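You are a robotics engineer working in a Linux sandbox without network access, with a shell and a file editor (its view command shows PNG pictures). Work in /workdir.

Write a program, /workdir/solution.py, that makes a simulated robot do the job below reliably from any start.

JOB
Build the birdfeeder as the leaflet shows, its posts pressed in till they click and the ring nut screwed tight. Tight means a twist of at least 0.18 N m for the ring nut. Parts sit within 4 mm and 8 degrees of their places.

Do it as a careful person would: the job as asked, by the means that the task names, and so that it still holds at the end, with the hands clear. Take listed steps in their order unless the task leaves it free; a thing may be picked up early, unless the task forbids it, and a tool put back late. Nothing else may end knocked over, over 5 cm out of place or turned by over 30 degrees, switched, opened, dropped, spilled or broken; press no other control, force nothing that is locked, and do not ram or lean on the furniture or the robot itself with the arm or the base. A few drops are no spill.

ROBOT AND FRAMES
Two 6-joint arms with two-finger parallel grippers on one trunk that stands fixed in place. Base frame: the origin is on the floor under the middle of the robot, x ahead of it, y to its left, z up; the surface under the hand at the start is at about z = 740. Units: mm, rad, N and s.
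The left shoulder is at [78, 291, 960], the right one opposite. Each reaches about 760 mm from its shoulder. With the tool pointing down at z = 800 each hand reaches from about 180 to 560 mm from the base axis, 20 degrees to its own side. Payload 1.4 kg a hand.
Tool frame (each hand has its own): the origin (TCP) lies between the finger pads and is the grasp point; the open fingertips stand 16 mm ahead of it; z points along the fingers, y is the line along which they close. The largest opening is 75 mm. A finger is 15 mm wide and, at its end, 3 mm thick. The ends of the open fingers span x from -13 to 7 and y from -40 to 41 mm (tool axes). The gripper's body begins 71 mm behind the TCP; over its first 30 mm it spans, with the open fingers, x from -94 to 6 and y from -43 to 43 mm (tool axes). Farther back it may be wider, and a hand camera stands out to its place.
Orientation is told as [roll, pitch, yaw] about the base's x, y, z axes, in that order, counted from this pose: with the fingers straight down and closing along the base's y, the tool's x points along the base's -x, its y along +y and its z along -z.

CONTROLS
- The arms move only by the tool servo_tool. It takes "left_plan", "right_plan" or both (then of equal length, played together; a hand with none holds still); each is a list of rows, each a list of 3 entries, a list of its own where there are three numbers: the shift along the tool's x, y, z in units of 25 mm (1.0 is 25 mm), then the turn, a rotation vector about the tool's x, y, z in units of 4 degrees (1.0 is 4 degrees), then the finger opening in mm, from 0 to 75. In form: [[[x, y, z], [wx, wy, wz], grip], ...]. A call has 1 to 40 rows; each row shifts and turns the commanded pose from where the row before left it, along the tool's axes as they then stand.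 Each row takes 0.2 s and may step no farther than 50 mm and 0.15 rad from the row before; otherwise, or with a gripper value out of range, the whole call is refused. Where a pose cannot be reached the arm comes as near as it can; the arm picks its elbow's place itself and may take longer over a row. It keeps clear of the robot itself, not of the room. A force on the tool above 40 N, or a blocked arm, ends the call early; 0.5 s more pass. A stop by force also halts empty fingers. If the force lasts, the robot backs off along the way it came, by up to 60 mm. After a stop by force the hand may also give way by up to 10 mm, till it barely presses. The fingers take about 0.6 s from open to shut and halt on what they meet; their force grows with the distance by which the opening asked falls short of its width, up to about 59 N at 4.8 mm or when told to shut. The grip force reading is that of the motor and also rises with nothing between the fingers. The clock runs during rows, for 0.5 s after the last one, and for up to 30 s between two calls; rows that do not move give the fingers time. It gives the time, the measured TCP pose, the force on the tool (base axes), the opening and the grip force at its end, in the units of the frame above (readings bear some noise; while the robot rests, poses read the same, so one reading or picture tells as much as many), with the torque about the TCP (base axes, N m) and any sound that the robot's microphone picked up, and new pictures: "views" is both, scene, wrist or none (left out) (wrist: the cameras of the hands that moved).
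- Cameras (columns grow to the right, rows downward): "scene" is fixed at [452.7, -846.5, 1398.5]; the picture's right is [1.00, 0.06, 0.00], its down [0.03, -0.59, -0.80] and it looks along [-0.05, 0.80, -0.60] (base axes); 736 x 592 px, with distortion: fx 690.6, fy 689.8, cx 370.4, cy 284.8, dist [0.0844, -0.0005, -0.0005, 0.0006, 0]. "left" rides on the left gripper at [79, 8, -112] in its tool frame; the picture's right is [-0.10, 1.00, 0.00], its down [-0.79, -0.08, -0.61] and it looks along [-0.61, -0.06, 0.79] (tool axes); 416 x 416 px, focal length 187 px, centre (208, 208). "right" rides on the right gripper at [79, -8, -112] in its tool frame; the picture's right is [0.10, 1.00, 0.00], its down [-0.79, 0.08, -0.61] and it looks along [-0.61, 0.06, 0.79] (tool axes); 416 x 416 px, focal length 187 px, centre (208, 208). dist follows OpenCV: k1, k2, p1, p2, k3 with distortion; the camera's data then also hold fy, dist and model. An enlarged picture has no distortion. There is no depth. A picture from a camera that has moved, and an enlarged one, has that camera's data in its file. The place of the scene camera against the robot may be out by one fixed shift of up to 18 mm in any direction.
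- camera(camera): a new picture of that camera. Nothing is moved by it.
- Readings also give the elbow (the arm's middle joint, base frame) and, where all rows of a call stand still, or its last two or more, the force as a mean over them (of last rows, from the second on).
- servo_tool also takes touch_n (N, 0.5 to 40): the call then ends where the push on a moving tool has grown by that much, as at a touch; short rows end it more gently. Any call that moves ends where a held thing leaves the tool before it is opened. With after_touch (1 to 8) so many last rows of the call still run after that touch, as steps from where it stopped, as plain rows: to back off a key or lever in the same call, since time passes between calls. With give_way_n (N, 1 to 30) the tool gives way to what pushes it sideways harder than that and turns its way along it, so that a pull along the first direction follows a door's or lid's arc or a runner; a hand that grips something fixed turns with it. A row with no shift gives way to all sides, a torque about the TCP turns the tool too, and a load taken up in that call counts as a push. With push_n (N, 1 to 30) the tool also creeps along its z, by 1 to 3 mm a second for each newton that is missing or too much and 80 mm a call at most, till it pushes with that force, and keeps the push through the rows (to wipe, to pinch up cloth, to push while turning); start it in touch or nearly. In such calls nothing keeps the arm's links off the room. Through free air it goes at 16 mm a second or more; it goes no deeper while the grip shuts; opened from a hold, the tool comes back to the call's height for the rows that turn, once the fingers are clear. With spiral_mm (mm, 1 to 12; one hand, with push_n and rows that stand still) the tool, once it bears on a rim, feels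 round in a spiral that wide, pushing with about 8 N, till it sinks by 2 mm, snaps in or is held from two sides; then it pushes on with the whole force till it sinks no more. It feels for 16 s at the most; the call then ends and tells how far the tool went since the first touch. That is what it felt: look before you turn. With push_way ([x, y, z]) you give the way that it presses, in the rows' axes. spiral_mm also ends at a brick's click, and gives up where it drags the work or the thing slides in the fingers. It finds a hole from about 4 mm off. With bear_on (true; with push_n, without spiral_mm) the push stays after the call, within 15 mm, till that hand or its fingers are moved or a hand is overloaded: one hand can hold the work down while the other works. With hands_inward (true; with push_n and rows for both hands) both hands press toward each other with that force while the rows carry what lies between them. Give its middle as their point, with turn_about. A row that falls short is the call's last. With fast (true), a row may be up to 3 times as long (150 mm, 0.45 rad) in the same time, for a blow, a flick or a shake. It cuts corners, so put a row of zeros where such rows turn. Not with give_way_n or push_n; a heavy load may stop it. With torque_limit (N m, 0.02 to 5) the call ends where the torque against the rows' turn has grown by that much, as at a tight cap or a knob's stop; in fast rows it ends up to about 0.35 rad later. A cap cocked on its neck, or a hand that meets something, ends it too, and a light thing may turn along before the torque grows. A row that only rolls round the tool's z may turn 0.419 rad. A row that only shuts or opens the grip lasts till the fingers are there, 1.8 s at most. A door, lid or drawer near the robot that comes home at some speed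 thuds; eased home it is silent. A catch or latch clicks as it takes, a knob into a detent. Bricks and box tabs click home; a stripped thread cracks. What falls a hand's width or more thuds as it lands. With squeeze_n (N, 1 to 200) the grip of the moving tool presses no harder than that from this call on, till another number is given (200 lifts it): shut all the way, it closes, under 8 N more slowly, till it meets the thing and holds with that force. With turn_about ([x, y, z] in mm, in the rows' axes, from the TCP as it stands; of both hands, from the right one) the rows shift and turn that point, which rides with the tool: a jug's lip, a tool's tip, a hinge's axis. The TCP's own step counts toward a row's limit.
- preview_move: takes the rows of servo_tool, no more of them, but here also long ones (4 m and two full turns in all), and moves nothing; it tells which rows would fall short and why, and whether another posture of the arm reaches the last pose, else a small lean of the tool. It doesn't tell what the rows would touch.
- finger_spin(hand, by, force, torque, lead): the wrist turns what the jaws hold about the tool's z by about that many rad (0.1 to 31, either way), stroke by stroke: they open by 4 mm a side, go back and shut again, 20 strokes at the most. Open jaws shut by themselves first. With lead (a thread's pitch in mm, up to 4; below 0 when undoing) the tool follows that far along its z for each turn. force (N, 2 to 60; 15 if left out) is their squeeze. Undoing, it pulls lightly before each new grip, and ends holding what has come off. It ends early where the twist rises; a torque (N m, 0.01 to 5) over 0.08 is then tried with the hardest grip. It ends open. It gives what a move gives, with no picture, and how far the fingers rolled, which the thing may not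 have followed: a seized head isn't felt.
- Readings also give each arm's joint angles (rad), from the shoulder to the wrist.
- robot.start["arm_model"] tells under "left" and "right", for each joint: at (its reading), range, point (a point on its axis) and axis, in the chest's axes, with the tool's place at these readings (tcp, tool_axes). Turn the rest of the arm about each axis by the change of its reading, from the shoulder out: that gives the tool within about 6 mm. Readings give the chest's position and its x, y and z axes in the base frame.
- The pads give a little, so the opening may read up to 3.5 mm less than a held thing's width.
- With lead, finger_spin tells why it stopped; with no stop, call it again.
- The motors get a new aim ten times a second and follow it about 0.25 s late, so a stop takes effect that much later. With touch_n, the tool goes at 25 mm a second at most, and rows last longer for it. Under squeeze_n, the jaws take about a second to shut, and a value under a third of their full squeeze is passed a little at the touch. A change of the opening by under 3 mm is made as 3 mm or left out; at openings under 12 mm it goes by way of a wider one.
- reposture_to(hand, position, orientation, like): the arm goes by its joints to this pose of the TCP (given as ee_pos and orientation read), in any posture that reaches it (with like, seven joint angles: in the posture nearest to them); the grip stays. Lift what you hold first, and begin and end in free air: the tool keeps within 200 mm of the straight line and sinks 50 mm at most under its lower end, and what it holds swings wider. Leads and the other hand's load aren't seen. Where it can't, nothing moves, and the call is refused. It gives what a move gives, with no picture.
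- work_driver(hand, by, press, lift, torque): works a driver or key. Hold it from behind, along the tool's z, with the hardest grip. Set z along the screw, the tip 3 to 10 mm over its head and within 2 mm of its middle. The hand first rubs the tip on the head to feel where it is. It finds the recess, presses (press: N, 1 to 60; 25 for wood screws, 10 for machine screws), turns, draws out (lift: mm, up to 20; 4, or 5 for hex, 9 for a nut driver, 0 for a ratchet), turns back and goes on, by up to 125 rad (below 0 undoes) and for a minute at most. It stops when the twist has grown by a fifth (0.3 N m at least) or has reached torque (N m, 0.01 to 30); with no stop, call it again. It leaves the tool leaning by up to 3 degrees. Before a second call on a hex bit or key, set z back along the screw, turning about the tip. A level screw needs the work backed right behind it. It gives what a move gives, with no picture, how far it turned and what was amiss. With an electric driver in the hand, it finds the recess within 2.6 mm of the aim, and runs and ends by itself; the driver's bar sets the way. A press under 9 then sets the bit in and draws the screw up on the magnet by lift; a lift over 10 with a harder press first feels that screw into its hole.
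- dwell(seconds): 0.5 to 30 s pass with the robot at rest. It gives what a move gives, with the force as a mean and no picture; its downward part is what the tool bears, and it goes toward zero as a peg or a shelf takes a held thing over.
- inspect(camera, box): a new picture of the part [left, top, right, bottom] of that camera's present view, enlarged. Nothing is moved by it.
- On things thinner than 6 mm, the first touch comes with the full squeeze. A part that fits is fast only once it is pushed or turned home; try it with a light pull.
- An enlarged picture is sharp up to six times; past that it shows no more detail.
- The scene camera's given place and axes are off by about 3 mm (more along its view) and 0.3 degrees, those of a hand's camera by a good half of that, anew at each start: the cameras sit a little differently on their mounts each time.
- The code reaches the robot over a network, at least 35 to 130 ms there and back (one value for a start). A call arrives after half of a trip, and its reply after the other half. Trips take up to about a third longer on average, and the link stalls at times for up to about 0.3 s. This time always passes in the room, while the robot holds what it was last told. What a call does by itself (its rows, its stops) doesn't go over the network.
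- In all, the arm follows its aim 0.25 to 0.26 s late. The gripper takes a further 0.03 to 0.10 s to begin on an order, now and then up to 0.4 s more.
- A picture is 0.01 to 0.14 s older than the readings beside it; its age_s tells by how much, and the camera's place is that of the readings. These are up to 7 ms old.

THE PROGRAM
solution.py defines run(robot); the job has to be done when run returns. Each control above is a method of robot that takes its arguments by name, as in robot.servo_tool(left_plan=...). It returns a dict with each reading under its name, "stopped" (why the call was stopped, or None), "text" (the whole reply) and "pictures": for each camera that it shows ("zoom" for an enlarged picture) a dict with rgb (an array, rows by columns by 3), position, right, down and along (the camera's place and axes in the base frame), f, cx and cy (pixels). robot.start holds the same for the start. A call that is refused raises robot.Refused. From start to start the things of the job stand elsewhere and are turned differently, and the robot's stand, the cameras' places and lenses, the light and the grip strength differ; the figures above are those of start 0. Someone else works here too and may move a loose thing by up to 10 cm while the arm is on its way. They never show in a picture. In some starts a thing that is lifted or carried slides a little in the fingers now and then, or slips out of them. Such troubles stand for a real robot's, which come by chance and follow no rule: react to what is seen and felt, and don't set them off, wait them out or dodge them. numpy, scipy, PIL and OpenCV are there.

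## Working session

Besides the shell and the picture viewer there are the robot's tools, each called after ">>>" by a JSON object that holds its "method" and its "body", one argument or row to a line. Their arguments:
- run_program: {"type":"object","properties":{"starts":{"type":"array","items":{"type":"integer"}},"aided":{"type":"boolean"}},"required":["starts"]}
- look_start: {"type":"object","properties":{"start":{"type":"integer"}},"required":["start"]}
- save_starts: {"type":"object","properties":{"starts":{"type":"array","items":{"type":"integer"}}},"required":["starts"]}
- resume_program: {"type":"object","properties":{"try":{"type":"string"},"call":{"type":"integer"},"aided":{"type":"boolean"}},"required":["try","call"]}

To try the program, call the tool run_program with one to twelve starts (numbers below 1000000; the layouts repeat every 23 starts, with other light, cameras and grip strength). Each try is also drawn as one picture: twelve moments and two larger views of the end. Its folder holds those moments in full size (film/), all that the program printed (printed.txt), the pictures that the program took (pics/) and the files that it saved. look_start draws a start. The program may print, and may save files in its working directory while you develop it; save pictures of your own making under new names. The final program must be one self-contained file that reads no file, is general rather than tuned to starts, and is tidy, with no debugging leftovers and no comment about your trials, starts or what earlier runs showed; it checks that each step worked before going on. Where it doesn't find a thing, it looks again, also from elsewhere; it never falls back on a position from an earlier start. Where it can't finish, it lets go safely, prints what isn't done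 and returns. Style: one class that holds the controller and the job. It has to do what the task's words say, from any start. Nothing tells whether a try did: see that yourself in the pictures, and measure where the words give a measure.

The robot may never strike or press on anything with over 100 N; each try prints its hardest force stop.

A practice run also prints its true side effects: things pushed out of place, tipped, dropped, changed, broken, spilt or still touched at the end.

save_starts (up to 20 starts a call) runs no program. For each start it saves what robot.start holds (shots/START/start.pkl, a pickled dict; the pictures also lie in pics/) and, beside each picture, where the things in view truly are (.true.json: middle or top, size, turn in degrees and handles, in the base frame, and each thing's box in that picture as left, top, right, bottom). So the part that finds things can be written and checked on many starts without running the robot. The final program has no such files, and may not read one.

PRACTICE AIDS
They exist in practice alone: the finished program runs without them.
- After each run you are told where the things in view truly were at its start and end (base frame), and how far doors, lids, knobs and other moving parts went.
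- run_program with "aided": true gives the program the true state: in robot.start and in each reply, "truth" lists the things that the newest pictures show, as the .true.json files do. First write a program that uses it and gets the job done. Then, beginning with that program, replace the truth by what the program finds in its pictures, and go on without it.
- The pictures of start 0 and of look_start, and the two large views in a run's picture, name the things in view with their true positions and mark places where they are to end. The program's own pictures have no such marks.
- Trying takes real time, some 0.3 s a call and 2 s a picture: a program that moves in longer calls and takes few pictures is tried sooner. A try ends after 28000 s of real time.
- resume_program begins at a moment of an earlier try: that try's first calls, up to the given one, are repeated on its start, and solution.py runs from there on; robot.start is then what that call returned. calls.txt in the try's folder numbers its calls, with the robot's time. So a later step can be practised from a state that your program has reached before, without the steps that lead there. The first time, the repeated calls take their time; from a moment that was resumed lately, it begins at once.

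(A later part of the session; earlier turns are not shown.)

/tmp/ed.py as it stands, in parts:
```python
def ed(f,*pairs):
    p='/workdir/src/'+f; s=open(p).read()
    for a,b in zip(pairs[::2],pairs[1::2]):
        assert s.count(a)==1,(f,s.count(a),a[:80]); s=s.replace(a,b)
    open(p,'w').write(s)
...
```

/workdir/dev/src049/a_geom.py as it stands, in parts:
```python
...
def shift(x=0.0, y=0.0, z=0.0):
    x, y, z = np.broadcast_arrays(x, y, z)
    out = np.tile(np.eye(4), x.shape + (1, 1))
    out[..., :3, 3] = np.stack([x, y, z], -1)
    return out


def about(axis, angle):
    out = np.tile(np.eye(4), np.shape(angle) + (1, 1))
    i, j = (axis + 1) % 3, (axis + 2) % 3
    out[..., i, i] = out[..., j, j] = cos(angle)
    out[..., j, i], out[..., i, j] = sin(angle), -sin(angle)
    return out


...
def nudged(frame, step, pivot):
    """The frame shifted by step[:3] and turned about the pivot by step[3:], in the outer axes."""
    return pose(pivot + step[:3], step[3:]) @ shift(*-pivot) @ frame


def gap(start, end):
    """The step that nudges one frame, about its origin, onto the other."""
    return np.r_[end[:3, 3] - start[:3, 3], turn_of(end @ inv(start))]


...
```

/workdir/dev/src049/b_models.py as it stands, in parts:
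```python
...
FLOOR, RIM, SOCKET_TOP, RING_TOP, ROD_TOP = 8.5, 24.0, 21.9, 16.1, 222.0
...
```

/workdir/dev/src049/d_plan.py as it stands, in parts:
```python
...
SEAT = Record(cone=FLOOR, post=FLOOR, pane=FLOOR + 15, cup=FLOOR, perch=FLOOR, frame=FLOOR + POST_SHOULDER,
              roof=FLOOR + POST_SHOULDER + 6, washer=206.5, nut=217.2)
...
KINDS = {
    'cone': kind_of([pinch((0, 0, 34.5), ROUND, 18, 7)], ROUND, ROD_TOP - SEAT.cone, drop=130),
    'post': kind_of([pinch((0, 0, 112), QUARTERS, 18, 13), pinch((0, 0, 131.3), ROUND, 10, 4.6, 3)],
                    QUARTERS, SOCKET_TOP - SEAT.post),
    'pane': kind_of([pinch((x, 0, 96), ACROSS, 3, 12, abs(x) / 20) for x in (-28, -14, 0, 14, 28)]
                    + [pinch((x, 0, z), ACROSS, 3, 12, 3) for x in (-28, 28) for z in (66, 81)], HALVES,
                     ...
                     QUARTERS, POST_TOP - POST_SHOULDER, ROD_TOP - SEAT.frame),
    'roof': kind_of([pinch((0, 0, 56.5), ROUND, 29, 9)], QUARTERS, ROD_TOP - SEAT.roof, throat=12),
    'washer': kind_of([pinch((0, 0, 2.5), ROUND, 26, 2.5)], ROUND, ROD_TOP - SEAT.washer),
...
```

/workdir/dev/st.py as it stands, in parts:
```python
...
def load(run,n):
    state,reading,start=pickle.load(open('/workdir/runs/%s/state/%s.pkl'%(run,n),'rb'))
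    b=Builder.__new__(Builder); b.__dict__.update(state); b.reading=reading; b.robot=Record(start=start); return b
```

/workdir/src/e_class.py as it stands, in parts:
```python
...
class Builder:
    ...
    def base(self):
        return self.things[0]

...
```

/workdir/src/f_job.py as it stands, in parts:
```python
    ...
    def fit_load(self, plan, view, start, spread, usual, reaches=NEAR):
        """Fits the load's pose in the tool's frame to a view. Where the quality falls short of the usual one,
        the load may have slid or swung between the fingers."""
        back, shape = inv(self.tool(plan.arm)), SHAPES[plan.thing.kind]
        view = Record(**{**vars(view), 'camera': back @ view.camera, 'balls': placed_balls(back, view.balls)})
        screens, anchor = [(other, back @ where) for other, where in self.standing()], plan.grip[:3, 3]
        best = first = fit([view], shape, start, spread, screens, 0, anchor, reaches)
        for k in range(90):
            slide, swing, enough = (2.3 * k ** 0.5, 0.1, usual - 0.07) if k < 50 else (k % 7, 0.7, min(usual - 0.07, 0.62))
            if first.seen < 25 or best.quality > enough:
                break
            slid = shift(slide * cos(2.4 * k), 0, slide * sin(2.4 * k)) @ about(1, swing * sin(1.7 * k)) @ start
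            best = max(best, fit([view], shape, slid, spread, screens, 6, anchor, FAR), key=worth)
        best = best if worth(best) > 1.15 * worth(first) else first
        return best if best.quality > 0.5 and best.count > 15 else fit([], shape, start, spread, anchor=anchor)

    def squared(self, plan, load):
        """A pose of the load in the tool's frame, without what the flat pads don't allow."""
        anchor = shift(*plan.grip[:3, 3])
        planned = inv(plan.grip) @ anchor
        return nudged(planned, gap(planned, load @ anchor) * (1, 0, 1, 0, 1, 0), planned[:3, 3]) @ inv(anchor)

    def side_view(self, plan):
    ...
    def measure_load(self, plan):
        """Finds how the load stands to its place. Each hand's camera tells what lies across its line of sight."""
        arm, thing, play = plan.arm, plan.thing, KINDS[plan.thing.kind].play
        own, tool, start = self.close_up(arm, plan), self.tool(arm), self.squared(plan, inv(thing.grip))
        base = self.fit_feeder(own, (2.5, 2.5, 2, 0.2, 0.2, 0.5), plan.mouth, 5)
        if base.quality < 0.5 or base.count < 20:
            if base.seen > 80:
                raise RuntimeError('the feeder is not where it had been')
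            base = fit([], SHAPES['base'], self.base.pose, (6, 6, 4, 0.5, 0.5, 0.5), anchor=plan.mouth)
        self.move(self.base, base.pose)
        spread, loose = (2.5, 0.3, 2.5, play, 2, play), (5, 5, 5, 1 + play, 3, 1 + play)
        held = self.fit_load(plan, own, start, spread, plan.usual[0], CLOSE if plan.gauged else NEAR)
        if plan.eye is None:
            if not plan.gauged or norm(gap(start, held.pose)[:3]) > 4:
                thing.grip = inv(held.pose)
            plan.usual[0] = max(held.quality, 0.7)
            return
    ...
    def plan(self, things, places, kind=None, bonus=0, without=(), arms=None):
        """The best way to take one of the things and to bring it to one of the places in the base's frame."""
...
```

View /workdir/pics/a.png

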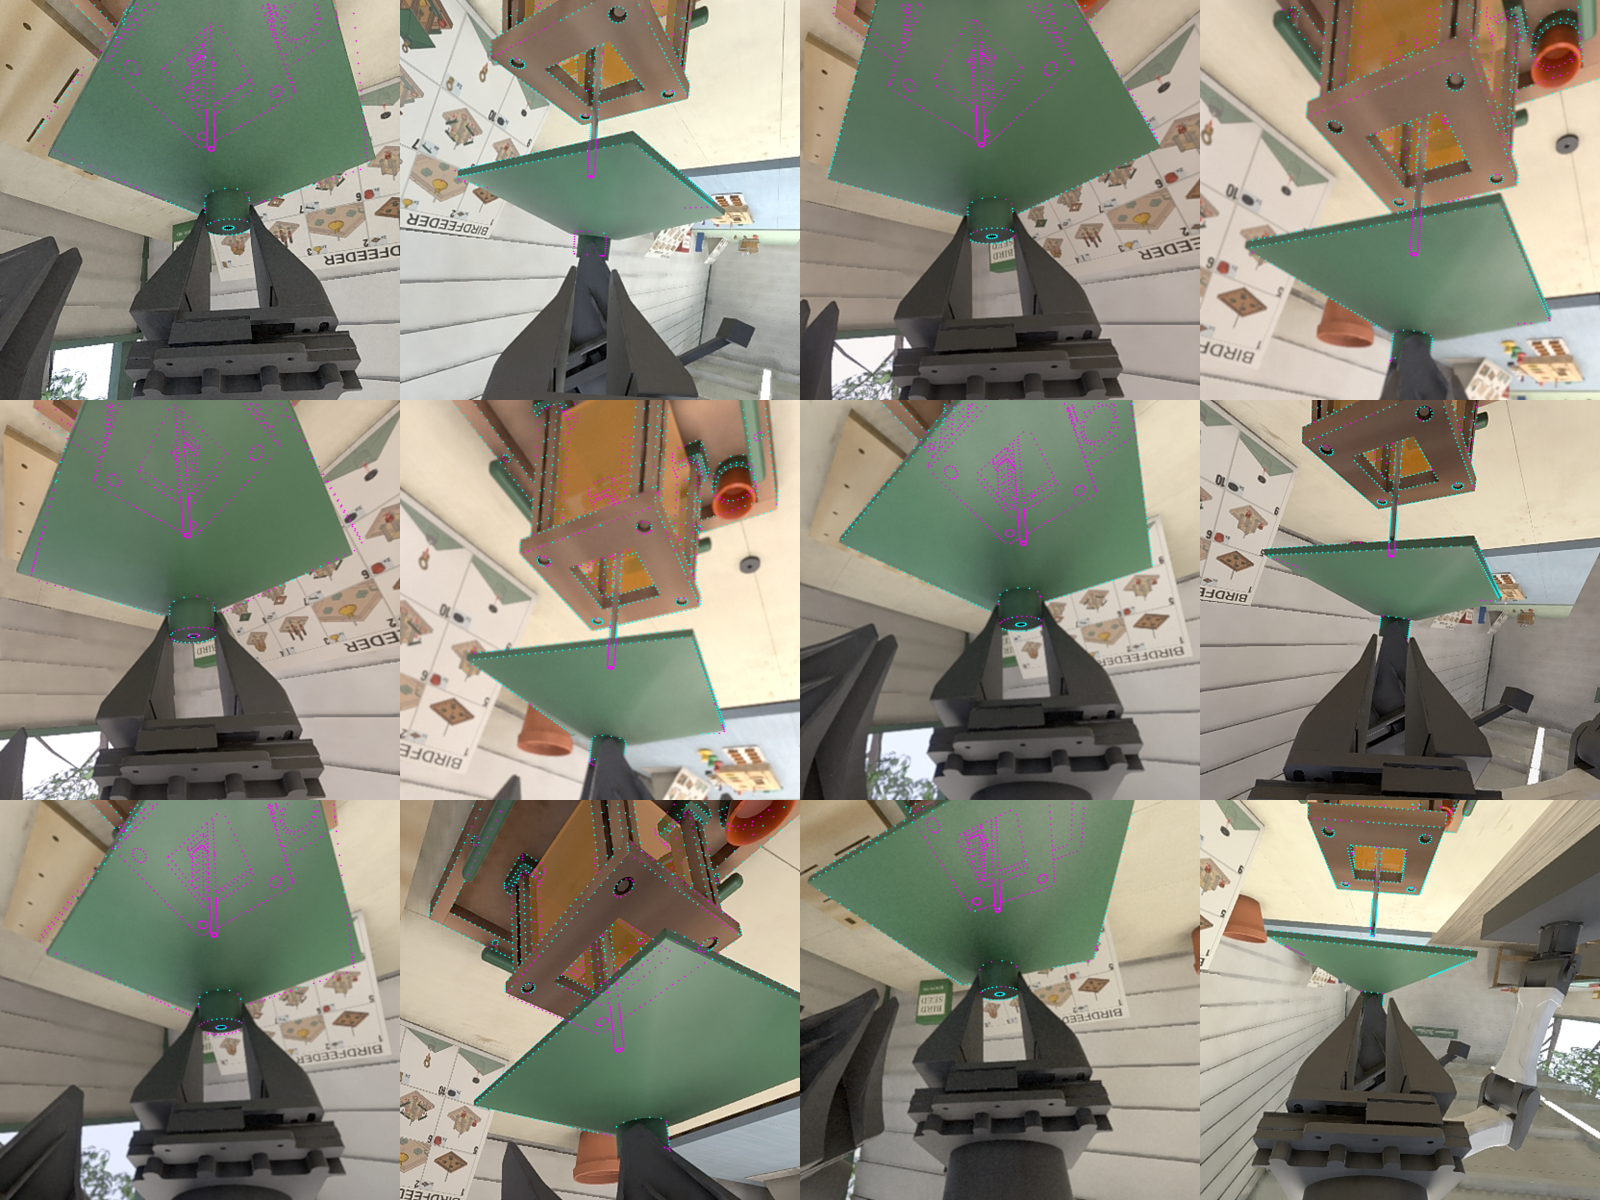

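```bash
cd /workdir && cat > /tmp/e2.py <<'E'
exec(open('/workdir/dev/ed.py').read())
ed('f_job.py',
"""            slid = shift(slide * cos(2.4 * k), 0, slide * sin(2.4 * k)) @ about(1, swing * sin(1.7 * k)) @ start
""","""            slid = (shift(slide * cos(2.4 * k), 0, slide * sin(2.4 * k)) @ about(1, swing * sin(1.7 * k)) @ start
                    @ about(2, radians(3 * spread[3]) * sin(2.9 * k)))
""",
'''        """A pose of the load in the tool's frame, without what the flat pads don't allow."""
        anchor = shift(*plan.grip[:3, 3])
        planned = inv(plan.grip) @ anchor
        return nudged(planned, gap(planned, load @ anchor) * (1, 0, 1, 0, 1, 0), planned[:3, 3]) @ inv(anchor)
''','''        """A pose of the load in the tool's frame, without what the flat pads don't allow. A round part may roll."""
        anchor = shift(*plan.grip[:3, 3])
        planned = inv(plan.grip) @ anchor
        step = gap(planned, load @ anchor)
        roll = about(2, step[3:] @ load[:3, 2] * (KINDS[plan.thing.kind].play > 1))
        return nudged(planned, step * (1, 0, 1, 0, 1, 0), planned[:3, 3]) @ inv(anchor) @ roll
''',
"""        if base.quality < 0.5 or base.count < 20:
            if base.seen > 80:
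                raise RuntimeError('the feeder is not where it had been')
""","""        if base.quality < 0.5 or base.count < 20 or thing.kind == 'roof':
            if base.seen > 80 and thing.kind != 'roof':
                raise RuntimeError('the feeder is not where it had been')
""")
ed('d_plan.py',"QUARTERS, ROD_TOP - SEAT.roof, throat=12),","QUARTERS, ROD_TOP - SEAT.roof, throat=12, play=3),")
E
python3 /tmp/e2.py && python3 dev/replay.py 049 6:roof::6 3:roof::2 9:roof::2 0:roof::1 | cut -c1-170
```

```text
_start6 roof 805 new [3.0 1.9 91.5] old [-1.2 -4.1 90.5] G [0.4 -0.1 1.6 -2.4 -0.4 -4.5] q 0.00/0 0.87/137|0.87/284 0.90/134 chi 7>7 #0 
_start6 roof 808 new [6.8 5.2 92.3] old [0.8 -1.5 91.2] G [0.4 -0.3 1.9 -2.7 -0.5 -4.9] q 0.00/0 0.89/139|0.87/285 0.92/145 chi 1>1 #0 
_start6 roof 811 new [7.0 6.3 86.9] old [-0.5 0.3 86.3] G [0.4 -0.3 1.9 -2.7 -0.5 -4.9] q 0.00/0 0.89/139|0.88/275 0.95/154 chi 0>0 #0 try [0.2 0.1 80.3]
_start6 roof 815 new [6.1 10.2 87.7] old [-2.5 5.2 87.3] G [0.5 -0.3 2.0 -2.7 -0.6 -4.9] q 0.00/0 0.87/136|0.89/283 0.94/150 chi 0>0 #0 
_start6 roof 818 new [6.7 5.9 85.1] old [-2.1 1.2 84.9] G [0.4 -0.3 2.0 -2.7 -0.6 -4.9] q 0.00/0 0.85/134|0.85/263 0.94/151 chi 0>0 #0 
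_start6 roof 821 new [7.7 5.6 84.5] old [0.4 0.8 83.6] G [0.4 -0.3 2.0 -2.6 -0.5 -4.9] q 0.00/0 0.85/133|0.88/272 0.93/150 chi 0>0 #0 try [0.1 0.8 79.2]
_start3 roof 806 new [1.9 -7.8 95.1] old [2.2 -6.7 95.6] G [-0.1 -0.1 -0.8 0.5 0.1 0.2] q 0.00/0 0.84/154|0.79/371 0.93/168 chi 1>1 #0 
_start3 roof 809 new [-0.5 -0.6 88.0] old [-0.5 -0.2 88.2] G [-0.2 -0.1 -0.6 0.6 0.1 0.2] q 0.00/0 0.83/151|0.77/333 0.92/169 chi 0>0 #0 
_start3 roof 908 new [2.9 -3.4 98.8] old [3.8 -5.3 99.5] G [-0.2 -0.2 -0.9 3.3 1.3 3.4] q 0.00/0 0.86/154|0.79/487 0.93/170 chi 16>16 #0 
_start3 roof 911 new [-0.6 0.5 87.0] old [1.3 -0.3 88.7] G [-0.5 0.1 -0.6 3.5 1.6 3.5] q 0.00/0 0.87/155|0.77/438 0.92/169 chi 6>6 #0 
_start9 roof 859 new [12.1 -2.0 95.0] old [12.8 -1.9 94.0] G [-0.1 0.1 0.7 -0.2 0.2 0.2] q 0.00/0 0.91/144|0.90/299 0.90/133 chi 0>0 #0 
_start9 roof 862 new [-2.2 -0.9 86.9] old [-1.3 0.1 86.4] G [-0.1 0.1 0.9 -0.3 0.2 0.1] q 0.00/0 0.92/147|0.91/292 0.91/145 chi 0>0 #0 
_start9 roof 966 new [7.0 -4.5 98.9] old [1.4 -6.3 93.0] G [0.3 0.1 0.0 -2.5 0.2 -4.0] q 0.00/0 0.92/167|0.77/389 0.92/125 chi 6>6 #0 
_start9 roof 969 new [1.9 2.6 98.6] old [-1.9 3.3 93.5] G [0.3 -0.2 0.3 -2.7 0.2 -4.1] q 0.00/0 0.91/162|0.87/418 0.97/142 chi 1>1 #0 
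_start0 roof 771 new [0.3 -6.1 102.4] old [-0.5 -5.6 102.4] G [-1.6 -0.3 -0.0 -0.2 -0.3 -0.8] q 0.00/0 0.95/140|0.90/317 0.94/106 chi 1>1 #0 
```

```bash
cd /workdir && wc -l src/*.py dev/tail.py dev/x_job.py && cat src/e_class.py
```

```text
   191 src/a_geom.py
   260 src/b_models.py
   326 src/c_vision.py
   215 src/d_plan.py
   426 src/e_class.py
   390 src/f_job.py
    76 src/g_nut.py
   147 src/h_main.py
   111 dev/tail.py
    26 dev/x_job.py
  2168 total
# ---------------------------------------------------------------- the job

class GivenUp(Exception):
    pass


class Builder:
    """Moves the arms, keeps track of the parts and builds the feeder. A step that fails raises RuntimeError."""

    def __init__(self, robot):
        self.robot, self.reading = robot, robot.start
        self.random = np.random.default_rng(0)
        self.things, self.glimpses, self.flaws, self.arms = [], [], [], []
        self.task = self.datum = None
        self.clicks = self.failures = 0
        for name, side in (('left', 1), ('right', -1)):
            arm = Record(name=name, side=side, plain=arm_model(side), model=arm_model(side), opening=75.0,
                         load=None, parked=False, free_height=TABLE, table=None, sightings=[])
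            arm.aim = arm.read = read_pose(robot.start, name)
            arm.mount = arm.first_mount = arm.told_mount = inv(arm.read) @ camera_pose(robot.start['pictures'][name])
            self.arms.append(arm)

    # ------------------------------------------------------------ where things are

    def note(self, reply):
        self.reading = reply
        self.clicks += 'snap' in reply.get('heard', '')
        for arm in self.arms:
            arm.read = read_pose(reply, arm.name)

    def joints(self, arm):
        return joints_for(arm.plain, arm.read)

    def tool(self, arm):
        return links(arm.model, self.joints(arm))[3]

    def width(self, arm):
        return self.reading[arm.name + '_width']

    def carried(self, arm, *without):
        """Balls that cover the hand and its load, in the tool's frame."""
        balls = hand_balls(arm.side, max(self.width(arm), arm.opening))
        if arm.load is None or any(arm.load is thing for thing in without):
            return balls
        return np.vstack([balls, placed_balls(inv(arm.load.grip), balls_of(SHAPES[arm.load.kind]))])

    def balls(self, arm, *without):
        return arm_balls(arm.model, self.joints(arm), self.carried(arm, *without))

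    def other(self, arm):
        return self.arms[arm is self.arms[0]]

    def free_arm(self, point):
        """The arm on the point's side, unless it has a load."""
        arm = self.arms[int(point[1] < 0)]
        return self.other(arm) if arm.load else arm

    def all_of(self, kind):
        return [thing for thing in self.things if thing.kind == kind and not thing.lost]

    @property
    def base(self):
        return self.things[0]

    def missing(self):
        return [kind for kind, count in COUNTS.items() if len(self.all_of(kind)) < count]

    def add(self, kind, where, holder=None):
        """Notes a thing that was found, which may be one that had been lost."""
        lost = [thing for thing in self.things if thing.kind == kind and thing.lost]
        if lost:
            lost[0].holder = None
            return self.move(lost[0], where)
        thing = Record(kind=kind, pose=where, holder=holder, grip=None, lost=False)
        self.things.insert(0 if kind == 'base' else len(self.things), thing)
        for part, places in RACK_PLACES.items() if kind == 'rack' else ():
            for place in places:
                self.add(part, where @ place, thing)

    def move(self, thing, where):
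        """Notes that a thing, with all that it holds, stands at where."""
        for part in self.things:
            if part.holder is thing:
                part.pose = where @ inv(thing.pose) @ part.pose
        thing.pose, thing.lost = where, False

    def standing(self, *without):
        """The things that stand about, as (shape, pose)."""
        return [(SHAPES[thing.kind], thing.pose) for thing in self.things
                if thing.grip is None and not thing.lost and not (thing.holder or thing).lost
                and not any(thing is other for other in without)]

    def screens(self, *without):
        """What may hide things from a camera."""
        return self.standing(*without) + [(CHEST, np.eye(4))]

    def whole(self, thing):
        """A thing's shape together with the parts that stand firmly in it, and all of these things."""
        parts = [part for part in self.things if part.holder is thing]
        kinds = [part.kind for part in parts]
        if 'roof' in kinds:
            return CAPPED_CROWN if 'washer' in kinds else CROWN, [thing] + [part for part in parts if part.kind != 'nut']
        parts = [part for part in parts if part.kind in ('post', 'frame') or thing.kind == 'rack']
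        return joined(SHAPES[thing.kind], *((SHAPES[part.kind], inv(thing.pose) @ part.pose) for part in parts)), [thing] + parts

    def expected(self, kind):
        """The shape that a missing thing of this kind should show."""
        lost = [thing for thing in self.things if thing.kind == kind and thing.lost]
        return self.whole(lost[0])[0] if lost else FULL_RACK if kind == 'rack' else SHAPES[kind]

    def obstacles(self, arm=None, *without):
        """What the arms must keep clear of; for one arm, the other arm too."""
        shapes = [shape for kind, shape in UNSEEN.items() if not self.all_of(kind)]
        lost = [(SHAPES[thing.kind], thing.pose) for thing in self.things if thing.lost or (thing.holder or thing).lost]
        if arm:
            balls = self.balls(self.other(arm), *without)
            shapes.append(shape_of(*(lathe(x, y, z - r, z + r, r, r) for x, y, z, r in balls)))
        return self.screens(*without) + lost + [(shape, np.eye(4)) for shape in shapes]

    # ------------------------------------------------------------ moving

    def play(self, arm, aims, pace=48.0, **options):
        """Sends the hand through commanded poses, by at most pace mm a row. Returns whether it was stopped short."""
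        poses, arm.parked = [arm.aim], False
        for aim in aims:
            start, step = poses[-1], gap(poses[-1], aim)
            count = int(max(norm(step[:3]) / pace, norm(step[3:]) / 0.14)) + 1
            poses += [nudged(start, step * k / count, start[:3, 3]) for k in range(1, count + 1)]
        for first in range(0, len(poses) - 1, 40):
            part = np.array(poses[first:first + 41])
            rows = [[list(step[:3, 3] / 25), list(turn_of(step) / radians(4)), float(arm.opening)]
                    for step in inv(part[:-1]) @ part[1:]]
            self.note(self.robot.servo_tool(**{arm.name + '_plan': rows}, **options))
            arm.aim = part[-1]
            if self.reading['stopped'] or 'out of reach' in self.reading['text']:
                arm.aim = arm.read
                return True
        return False

    def glide(self, arm, aim, pace=20.0, **options):
        """Moves the commanded pose straight to aim."""
        return self.play(arm, [aim], pace, **options)

    def aim_for(self, arm, tool):
        return links(arm.plain, joints_for(arm.model, tool))[3]

    def reach(self, arm, tool, pace=20.0, **options):
        """Moves the hand straight to a true pose."""
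        return self.glide(arm, self.aim_for(arm, tool), pace, **options)

    def creep(self, arm, step, rows=3):
        """Moves the commanded joints slowly by a step."""
        start = joints_for(arm.plain, arm.aim)
        return self.play(arm, links(arm.plain, np.linspace(start, start + step, rows + 1)[1:])[3])

    def lack(self, arm, tool):
        return joints_for(arm.model, tool) - self.joints(arm)

    def step(self, arm, tool, rise=0.0, gain=1.0):
        """Moves briskly to a true pose, making up for the arm's lag. The joints stick least if the
        hand is on its way down already, or else rises first."""
        if norm((arm.aim - arm.read)[:3, 3]) > 20:
            raise RuntimeError('the %s hand is held back' % arm.name)
        aim = links(arm.plain, joints_for(arm.plain, arm.aim) + gain * self.lack(arm, tool))[3]
        change = gap(arm.aim, shift(z=rise) @ aim)
        if norm(change[:3]) > 35 or norm(change[3:]) > 0.1:
            self.glide(arm, shift(z=max(rise, 8)) @ aim, 12)
        if self.play(arm, [shift(z=height) @ aim for height in ((rise, rise, rise / 2, 0) if rise else (0,))]):
            raise RuntimeError('the %s hand met something' % arm.name)

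    def travel(self, arm, tool):
        """Takes the hand and its load to a true pose, round whatever is in the way."""
        corners = route(arm.model, self.joints(arm), joints_for(arm.model, tool), self.carried(arm),
                        self.obstacles(arm), self.random)
        if corners is None:
            raise RuntimeError('there is no free way for the %s hand' % arm.name)
        aims = links(arm.plain, np.vstack([np.linspace(a, b, 200) for a, b in zip(corners, corners[1:])]))[3]
        steps = inv(aims[:-1]) @ aims[1:]
        effort = np.maximum(norm(steps[:, :3, 3], axis=1) / 36, norm(turn_of(steps), axis=1) / 0.125)
        effort = np.r_[0, np.cumsum(effort)]
        to_corner = np.abs(effort[:, None] - np.r_[effort[::200], effort[-1]]).min(1)
        rows = np.r_[0, np.cumsum(np.diff(effort) / np.minimum(0.25 + 0.75 * to_corner[1:], 1))]
        picks = np.searchsorted(rows, np.linspace(0, rows[-1], int(rows[-1]) + 2)[1:]).clip(0, len(aims) - 1)
        slack, arm.free_height = gap(arm.aim, aims[0]), TABLE
        if norm(slack[:3]) > 8 or norm(slack[3:]) > 0.02:
            self.glide(arm, aims[0])
        if self.play(arm, aims[np.r_[picks, -1]]):
            raise RuntimeError('the %s arm was stopped on its way' % arm.name)
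        arm.free_height = tool[2, 3]

    def set_fingers(self, arm, opening, squeeze=200):
        arm.opening = opening
        self.play(arm, [arm.aim], squeeze_n=squeeze)

    def park(self, arm):
        if not arm.parked:
            self.travel(arm, shift(250, 440 * arm.side, 1030) @ pointing(0.4 * arm.side, 0.25))
            arm.parked = True

    # ------------------------------------------------------------ looking

    def look(self, arm, points=None):
        """A picture from the hand's camera, enlarged round the points if any are given."""
        if points is None:
            picture = self.robot.camera(camera=arm.name)['pictures'][arm.name]
        else:
            spots = pixels(self.lens(arm), points).clip(0, PICTURE)
            half = np.clip(np.ptp(spots, axis=0).max() / 2 + 4, PICTURE / 12, PICTURE / 2)
            middle = ((spots.min(0) + spots.max(0)) / 2).clip(half, PICTURE - half)
            box = np.r_[middle - half, middle + half].clip(0, PICTURE)
            picture = self.robot.inspect(camera=arm.name, box=[float(side) for side in box])['pictures']['zoom']
        arm.read = camera_pose(picture) @ inv(arm.told_mount)
        own, other = placed_balls(self.tool(arm), hand_balls(arm.side, self.width(arm))), self.other(arm)
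        return view_of(picture, self.tool(arm) @ arm.mount, np.vstack([own, self.balls(other, other.load)]))

    def lens(self, arm):
        whole = self.robot.start['pictures'][arm.name]
        return Record(camera=self.tool(arm) @ arm.mount, f=whole['f'], centre=(whole['cx'], whole['cy']))

    def look_at(self, arm, kind, poses, margin):
        """An enlarged picture of a thing that has one of these poses, give or take the margin."""
        corners = np.vstack(hulls(FULL_RACK if kind == 'rack' else SHAPES[kind]))
        if kind == 'base':
            corners = corners[corners[:, 2] <= RIM]
        corners = carry(np.array(poses), corners).reshape(-1, 3)
        return self.look(arm, np.vstack([corners + (margin * i, margin * j, 0) for i, j in CORNERS]))

    def gazes(self, arm, point, distances, tilts=range(-10, 40, 15), asides=(0,), alone=False):
        """Free poses from which the hand's camera has the point above the fingertips, the nearest first.
        If alone, the other arm is left out of account."""
        azimuth = np.arctan2(point[1] - 300 * arm.side, point[0] - 60)
        heading, tilt, far, aside = np.array(list(product(radians(range(-80, 81, 20)), radians(tilts),
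                                                          distances, asides))).T
        seen = arm.mount[:3, 3] + far[:, None] * unit(np.outer(aside, (0, 1, 0)) + (-0.24, 0, 0.97))
        tools = shift(*point) @ pointing(azimuth + heading, tilt) @ shift(*-seen.T)
        eyes = (tools @ arm.mount)[:, :3, 3]
        good = merit(arm.model, tools, 75, self.obstacles(None if alone else arm) + [(LEAFLET, np.eye(4))], 25) > 20
        good &= tools[:, 2, 3] > TABLE + 100
        for shape, where in self.screens(*self.all_of('base')):
            if shape.high[2] > 100:
                good &= ~hidden(shape, carry(inv(where), point), carry(inv(where), eyes), 6)
        tools = tools[good]
        return tools[np.argsort(norm((joints_for(arm.model, tools) - self.joints(arm)) * LEVERS, axis=1))]

    def face(self, arm, point, distances, variety=1):
        """Brings the empty hand to look at a point, from one of so many poses. Returns whether it can."""
        tools = self.gazes(arm, point, distances)[:variety]
        if len(tools):
            arm.opening = 75.0
            self.travel(arm, self.random.choice(tools))
        return len(tools) > 0

    def patches(self, view, table, kind):
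        """Guesses at things of this kind in the view, apart from the things that are known."""
        masks, free = colours(view, table)
        known = np.zeros(free.shape, np.uint8)
        for shape, where in self.standing():
            for corners in hulls(shape) if shape is not SHAPES['rack'] or kind in ('nut', 'washer') else ():
                spots = pixels(view, carry(where, corners)).clip(-2000, 2000)
                cv2.fillConvexPoly(known, cv2.convexHull(np.int32(spots)), 1)
        known = cv2.dilate(known, np.ones((int(view.f / 45) | 1,) * 2, np.uint8)) > 0
        solids = hulls(self.expected(kind))[{'rack': slice(1, None), 'perch': slice(3)}.get(kind, slice(None))]
        return guesses(view, masks[kind] & ~known, free & ~known, solids, attitudes(kind)) if solids else []

    def identify(self, arm, kind, guesses):
        """Looks closely at the guesses for a patch. Returns the fit if such a thing truly is there."""
        view = self.look_at(arm, kind, [guess.pose for guess in guesses], 12)
        patches = self.patches(view, arm.table, kind)
        if not patches:
            return None
        starts = [option.pose for option in patches[0]]
        if kind == 'base':
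            starts = starts[0] @ yaws(360, 90)
        shape, views = self.expected(kind), [shadowless(view) if kind == 'nut' else view]
        depth, tilt = {'nut': (3, 10), 'base': (10, 3), 'rack': (10, 3)}.get(kind, (4, 1.5))
        spread = (12, 12, depth, tilt, tilt, 8)
        found = max((fit(views, shape, start, spread, self.screens(), 14, reaches=FAR) for start in starts),
                    key=lambda result: result.count * result.quality ** 2)
        if kind in UNSEEN and found.quality < 0.8 and patches[0][0].score > 0.5:
            found = max((locate(views, shape, start, spread, self.screens(), shape.middle, 45) for start in starts),
                        key=lambda result: result.count * result.quality ** 2)
        found.score = patches[0][0].score
        middle, eye = carry(found.pose, SHAPES[kind].middle), view.camera[:3, 3]
        score, quality = {'nut': (0.6, 0.45), 'base': (0.3, 0.72), 'rack': (0.3, 0.72)}.get(kind, (0.3, 0.62))
        likely = found.score > score and found.quality > quality
        apart = clearance(np.r_[middle, 0][None, None], self.standing())[0] > 1
        if not (likely and apart and within_reach(middle) and found.count > len(shape.edges) / 4):
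            return None
        again = any(kind == other and norm(middle - spot) < 12 and norm(eye - place) > 60
                    for other, spot, place in self.glimpses)
        self.glimpses.append((kind, middle, eye))
        return found if again or kind in UNSEEN or found.score * found.quality > 0.5 else None

    def scan(self, arm, kinds):
        """Adds the things of these kinds that the hand's camera can make out from where it is."""
        view = self.look(arm)
        arm.table = table_tint(view)
        for kind in kinds:
            for options in self.patches(view, arm.table, kind)[:COUNTS[kind] + 1]:
                middle = carry(options[0].pose, SHAPES[kind].middle)
                near = norm((middle - view.camera[:3, 3])[:2]) < 1.7 * (view.camera[2, 3] - TABLE)
                if kind in self.missing() and options[0].score > 0.25 and within_reach(middle) and near:
                    found = self.identify(arm, kind, options)
                    if found:
                        self.add(kind, found.pose)
        return view

    def search(self, kinds, near=(400, 0)):
        """Looks over the table, beginning near a place, till no thing of these kinds is missing."""
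        spots = [np.array([x, y, TABLE]) for x in (240, 400, 560, 700) for y in range(-525, 526, 150)]
        for variety in (1, 30):
            unseen = list(spots)
            while unseen and set(kinds) & set(self.missing()):
                unseen.sort(key=lambda spot: norm(spot[:2] - near))
                spot = unseen.pop(0)
                arm = self.free_arm(spot)
                self.park(self.other(arm))
                if self.face(arm, spot, (270, 320, 380, 450), variety):
                    view = self.scan(arm, [kind for kind in self.missing() if kind in kinds])
                    unseen = [spot for spot in unseen if norm(spot - view.camera[:3, 3]) > 400 or not in_sight(
                        view, spot + [(70 * i, 70 * j, 40) for i, j in CORNERS], self.standing()).all()]
        return not set(kinds) & set(self.missing())

    # ------------------------------------------------------------ calibrating

    def calibrate_mount(self, arm):
        """Finds the camera's true place on the hand from its view of the fingers."""
        tool = self.tool(arm)
        view = self.look(arm, carry(tool, [(7, -48, 16), (7, 48, 16), (7, 0, -30)]))
        view.camera, view.balls = arm.mount, view.balls[:0]
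        found = fit([view], fingers_shape(self.width(arm)), np.eye(4), (3, 3, 3, 0.15, 0.15, 0.15),
                    search=14, anchor=np.zeros(3), reaches=FAR)
        if found.quality > 0.75:
            arm.mount = arm.first_mount = inv(found.pose) @ arm.mount
        return found.quality > 0.75

    def calibrate(self, arm, landmark, count):
        """Finds how the arm truly stands against its readings, from views of a thing on the table."""
        self.park(self.other(arm))
        shape = SHAPES[landmark.kind]
        sightings, tried = [], [self.joints(arm)]
        while len(sightings) < count and len(tried) < 3 * count:
            middle = carry(landmark.pose, (*shape.middle[:2], 20))
            tools = self.gazes(arm, middle, (250, 300, 360), range(-10, 60, 15))
            if not len(tools):
                break
            joints = joints_for(arm.model, tools)
            novelty = norm((joints[:, None] - tried) * (1, 1, 1, 1, 1, 0.5), axis=2).min(1)
            choice = (novelty - np.linspace(0, 0.3, len(tools))).argmax() if len(tried) > 1 else 0
            self.travel(arm, tools[choice])
            tried.append(joints[choice])
            view = self.look_at(arm, landmark.kind, [landmark.pose], 15 if sightings or arm.sightings else 40)
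            found = locate([view], shape, landmark.pose, (20, 20, 20, 4, 4, 4), self.standing(landmark), shape.middle,
                           15 if sightings else 50, 0.7)
            if found.quality < 0.5:
                self.refind(landmark, arm)
            if found.quality < 0.7 or found.count < len(shape.edges) / 3:
                continue
            spread = 0.5 if landmark is self.base else 1.2
            sightings.append((self.joints(arm), inv(view.camera) @ found.pose, len(arm.sightings), spread))
            model, mount, misses = calibration(arm.side, arm.first_mount, arm.sightings + sightings, self.datum)
            if misses[len(arm.sightings):].max() > 4.5 * spread:
                sightings = []
                self.move(landmark, level(found.pose))
            else:
                arm.model, arm.mount = model, mount
                self.move(landmark, level(self.tool(arm) @ mount @ sightings[-1][1]))
        arm.sightings += sightings
        return len(sightings) == count

    def refind(self, thing, arm):
        """Looks for a thing that isn't where it was."""
        thing.lost = True
        self.scan(arm, [thing.kind])
        if not self.search([thing.kind], thing.pose[:2, 3]):
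            raise RuntimeError('the %s cannot be found' % thing.kind)

    def strayed(self, thing):
        """Looks all over the table for a thing that can't be made out in its place. Returns whether it lies there."""
        thing.lost = True
        try:
            self.search([thing.kind], thing.pose[:2, 3])
            return not thing.lost
        finally:
            thing.lost = False

    def find_base(self, arm):
        """Finds the feeder anew from afar, in case it has been moved."""
        shape, parts = self.whole(self.base)
        for variety in (1, 10, 30, 30):
            if self.face(arm, carry(self.base.pose, (0, 0, 60)), (330, 400, 470), variety):
                view = self.look(arm, carry(self.base.pose, padded(np.array([(0, 0, 60)]), 170)))
                found = locate([view], shape, level(self.base.pose), (40, 40, 4, 1.3, 1.3, 12), self.screens(*parts),
                               shape.middle, 110, 0.72)
                if found.quality > 0.72 and found.count > 80:
                    return self.move(self.base, found.pose)
            self.park(self.other(arm))
        self.strayed(self.base)

    def survey(self):
        """Finds the parts, and calibrates both arms against the base."""
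        self.datum = None
        for arm in self.arms:
            arm.model, arm.mount, arm.sightings = arm.plain, arm.first_mount, []
            self.park(arm)
            for heading in (0.8, -0.3, 1.2):
                if self.calibrate_mount(arm):
                    break
                self.travel(arm, shift(250, 440 * arm.side, 1030) @ pointing(heading * arm.side, 0.1))
        if not self.search(['base', 'rack']):
            raise RuntimeError('the base and the rack cannot be found')
        left, right = self.arms
        for arm in (right, left):
            if not self.calibrate(arm, self.base, 7):
                raise RuntimeError('the base cannot be seen well')
            if arm is right:
                self.datum = self.base.pose
        self.park(left)
        self.find_base(right)
        if norm(gap(self.datum, self.base.pose)[:2]) > 6:
            raise RuntimeError('the base was moved while the arms were being calibrated')
        self.calibrate(right, self.all_of('rack')[0], 3)
        self.search(['frame', 'roof'], (450, 400))
        for thing in (self.all_of('frame') + self.all_of('roof'))[:1]:
            self.calibrate(self.free_arm(thing.pose[:3, 3]), thing, 3)
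        self.search(COUNTS, (300, 500))
```

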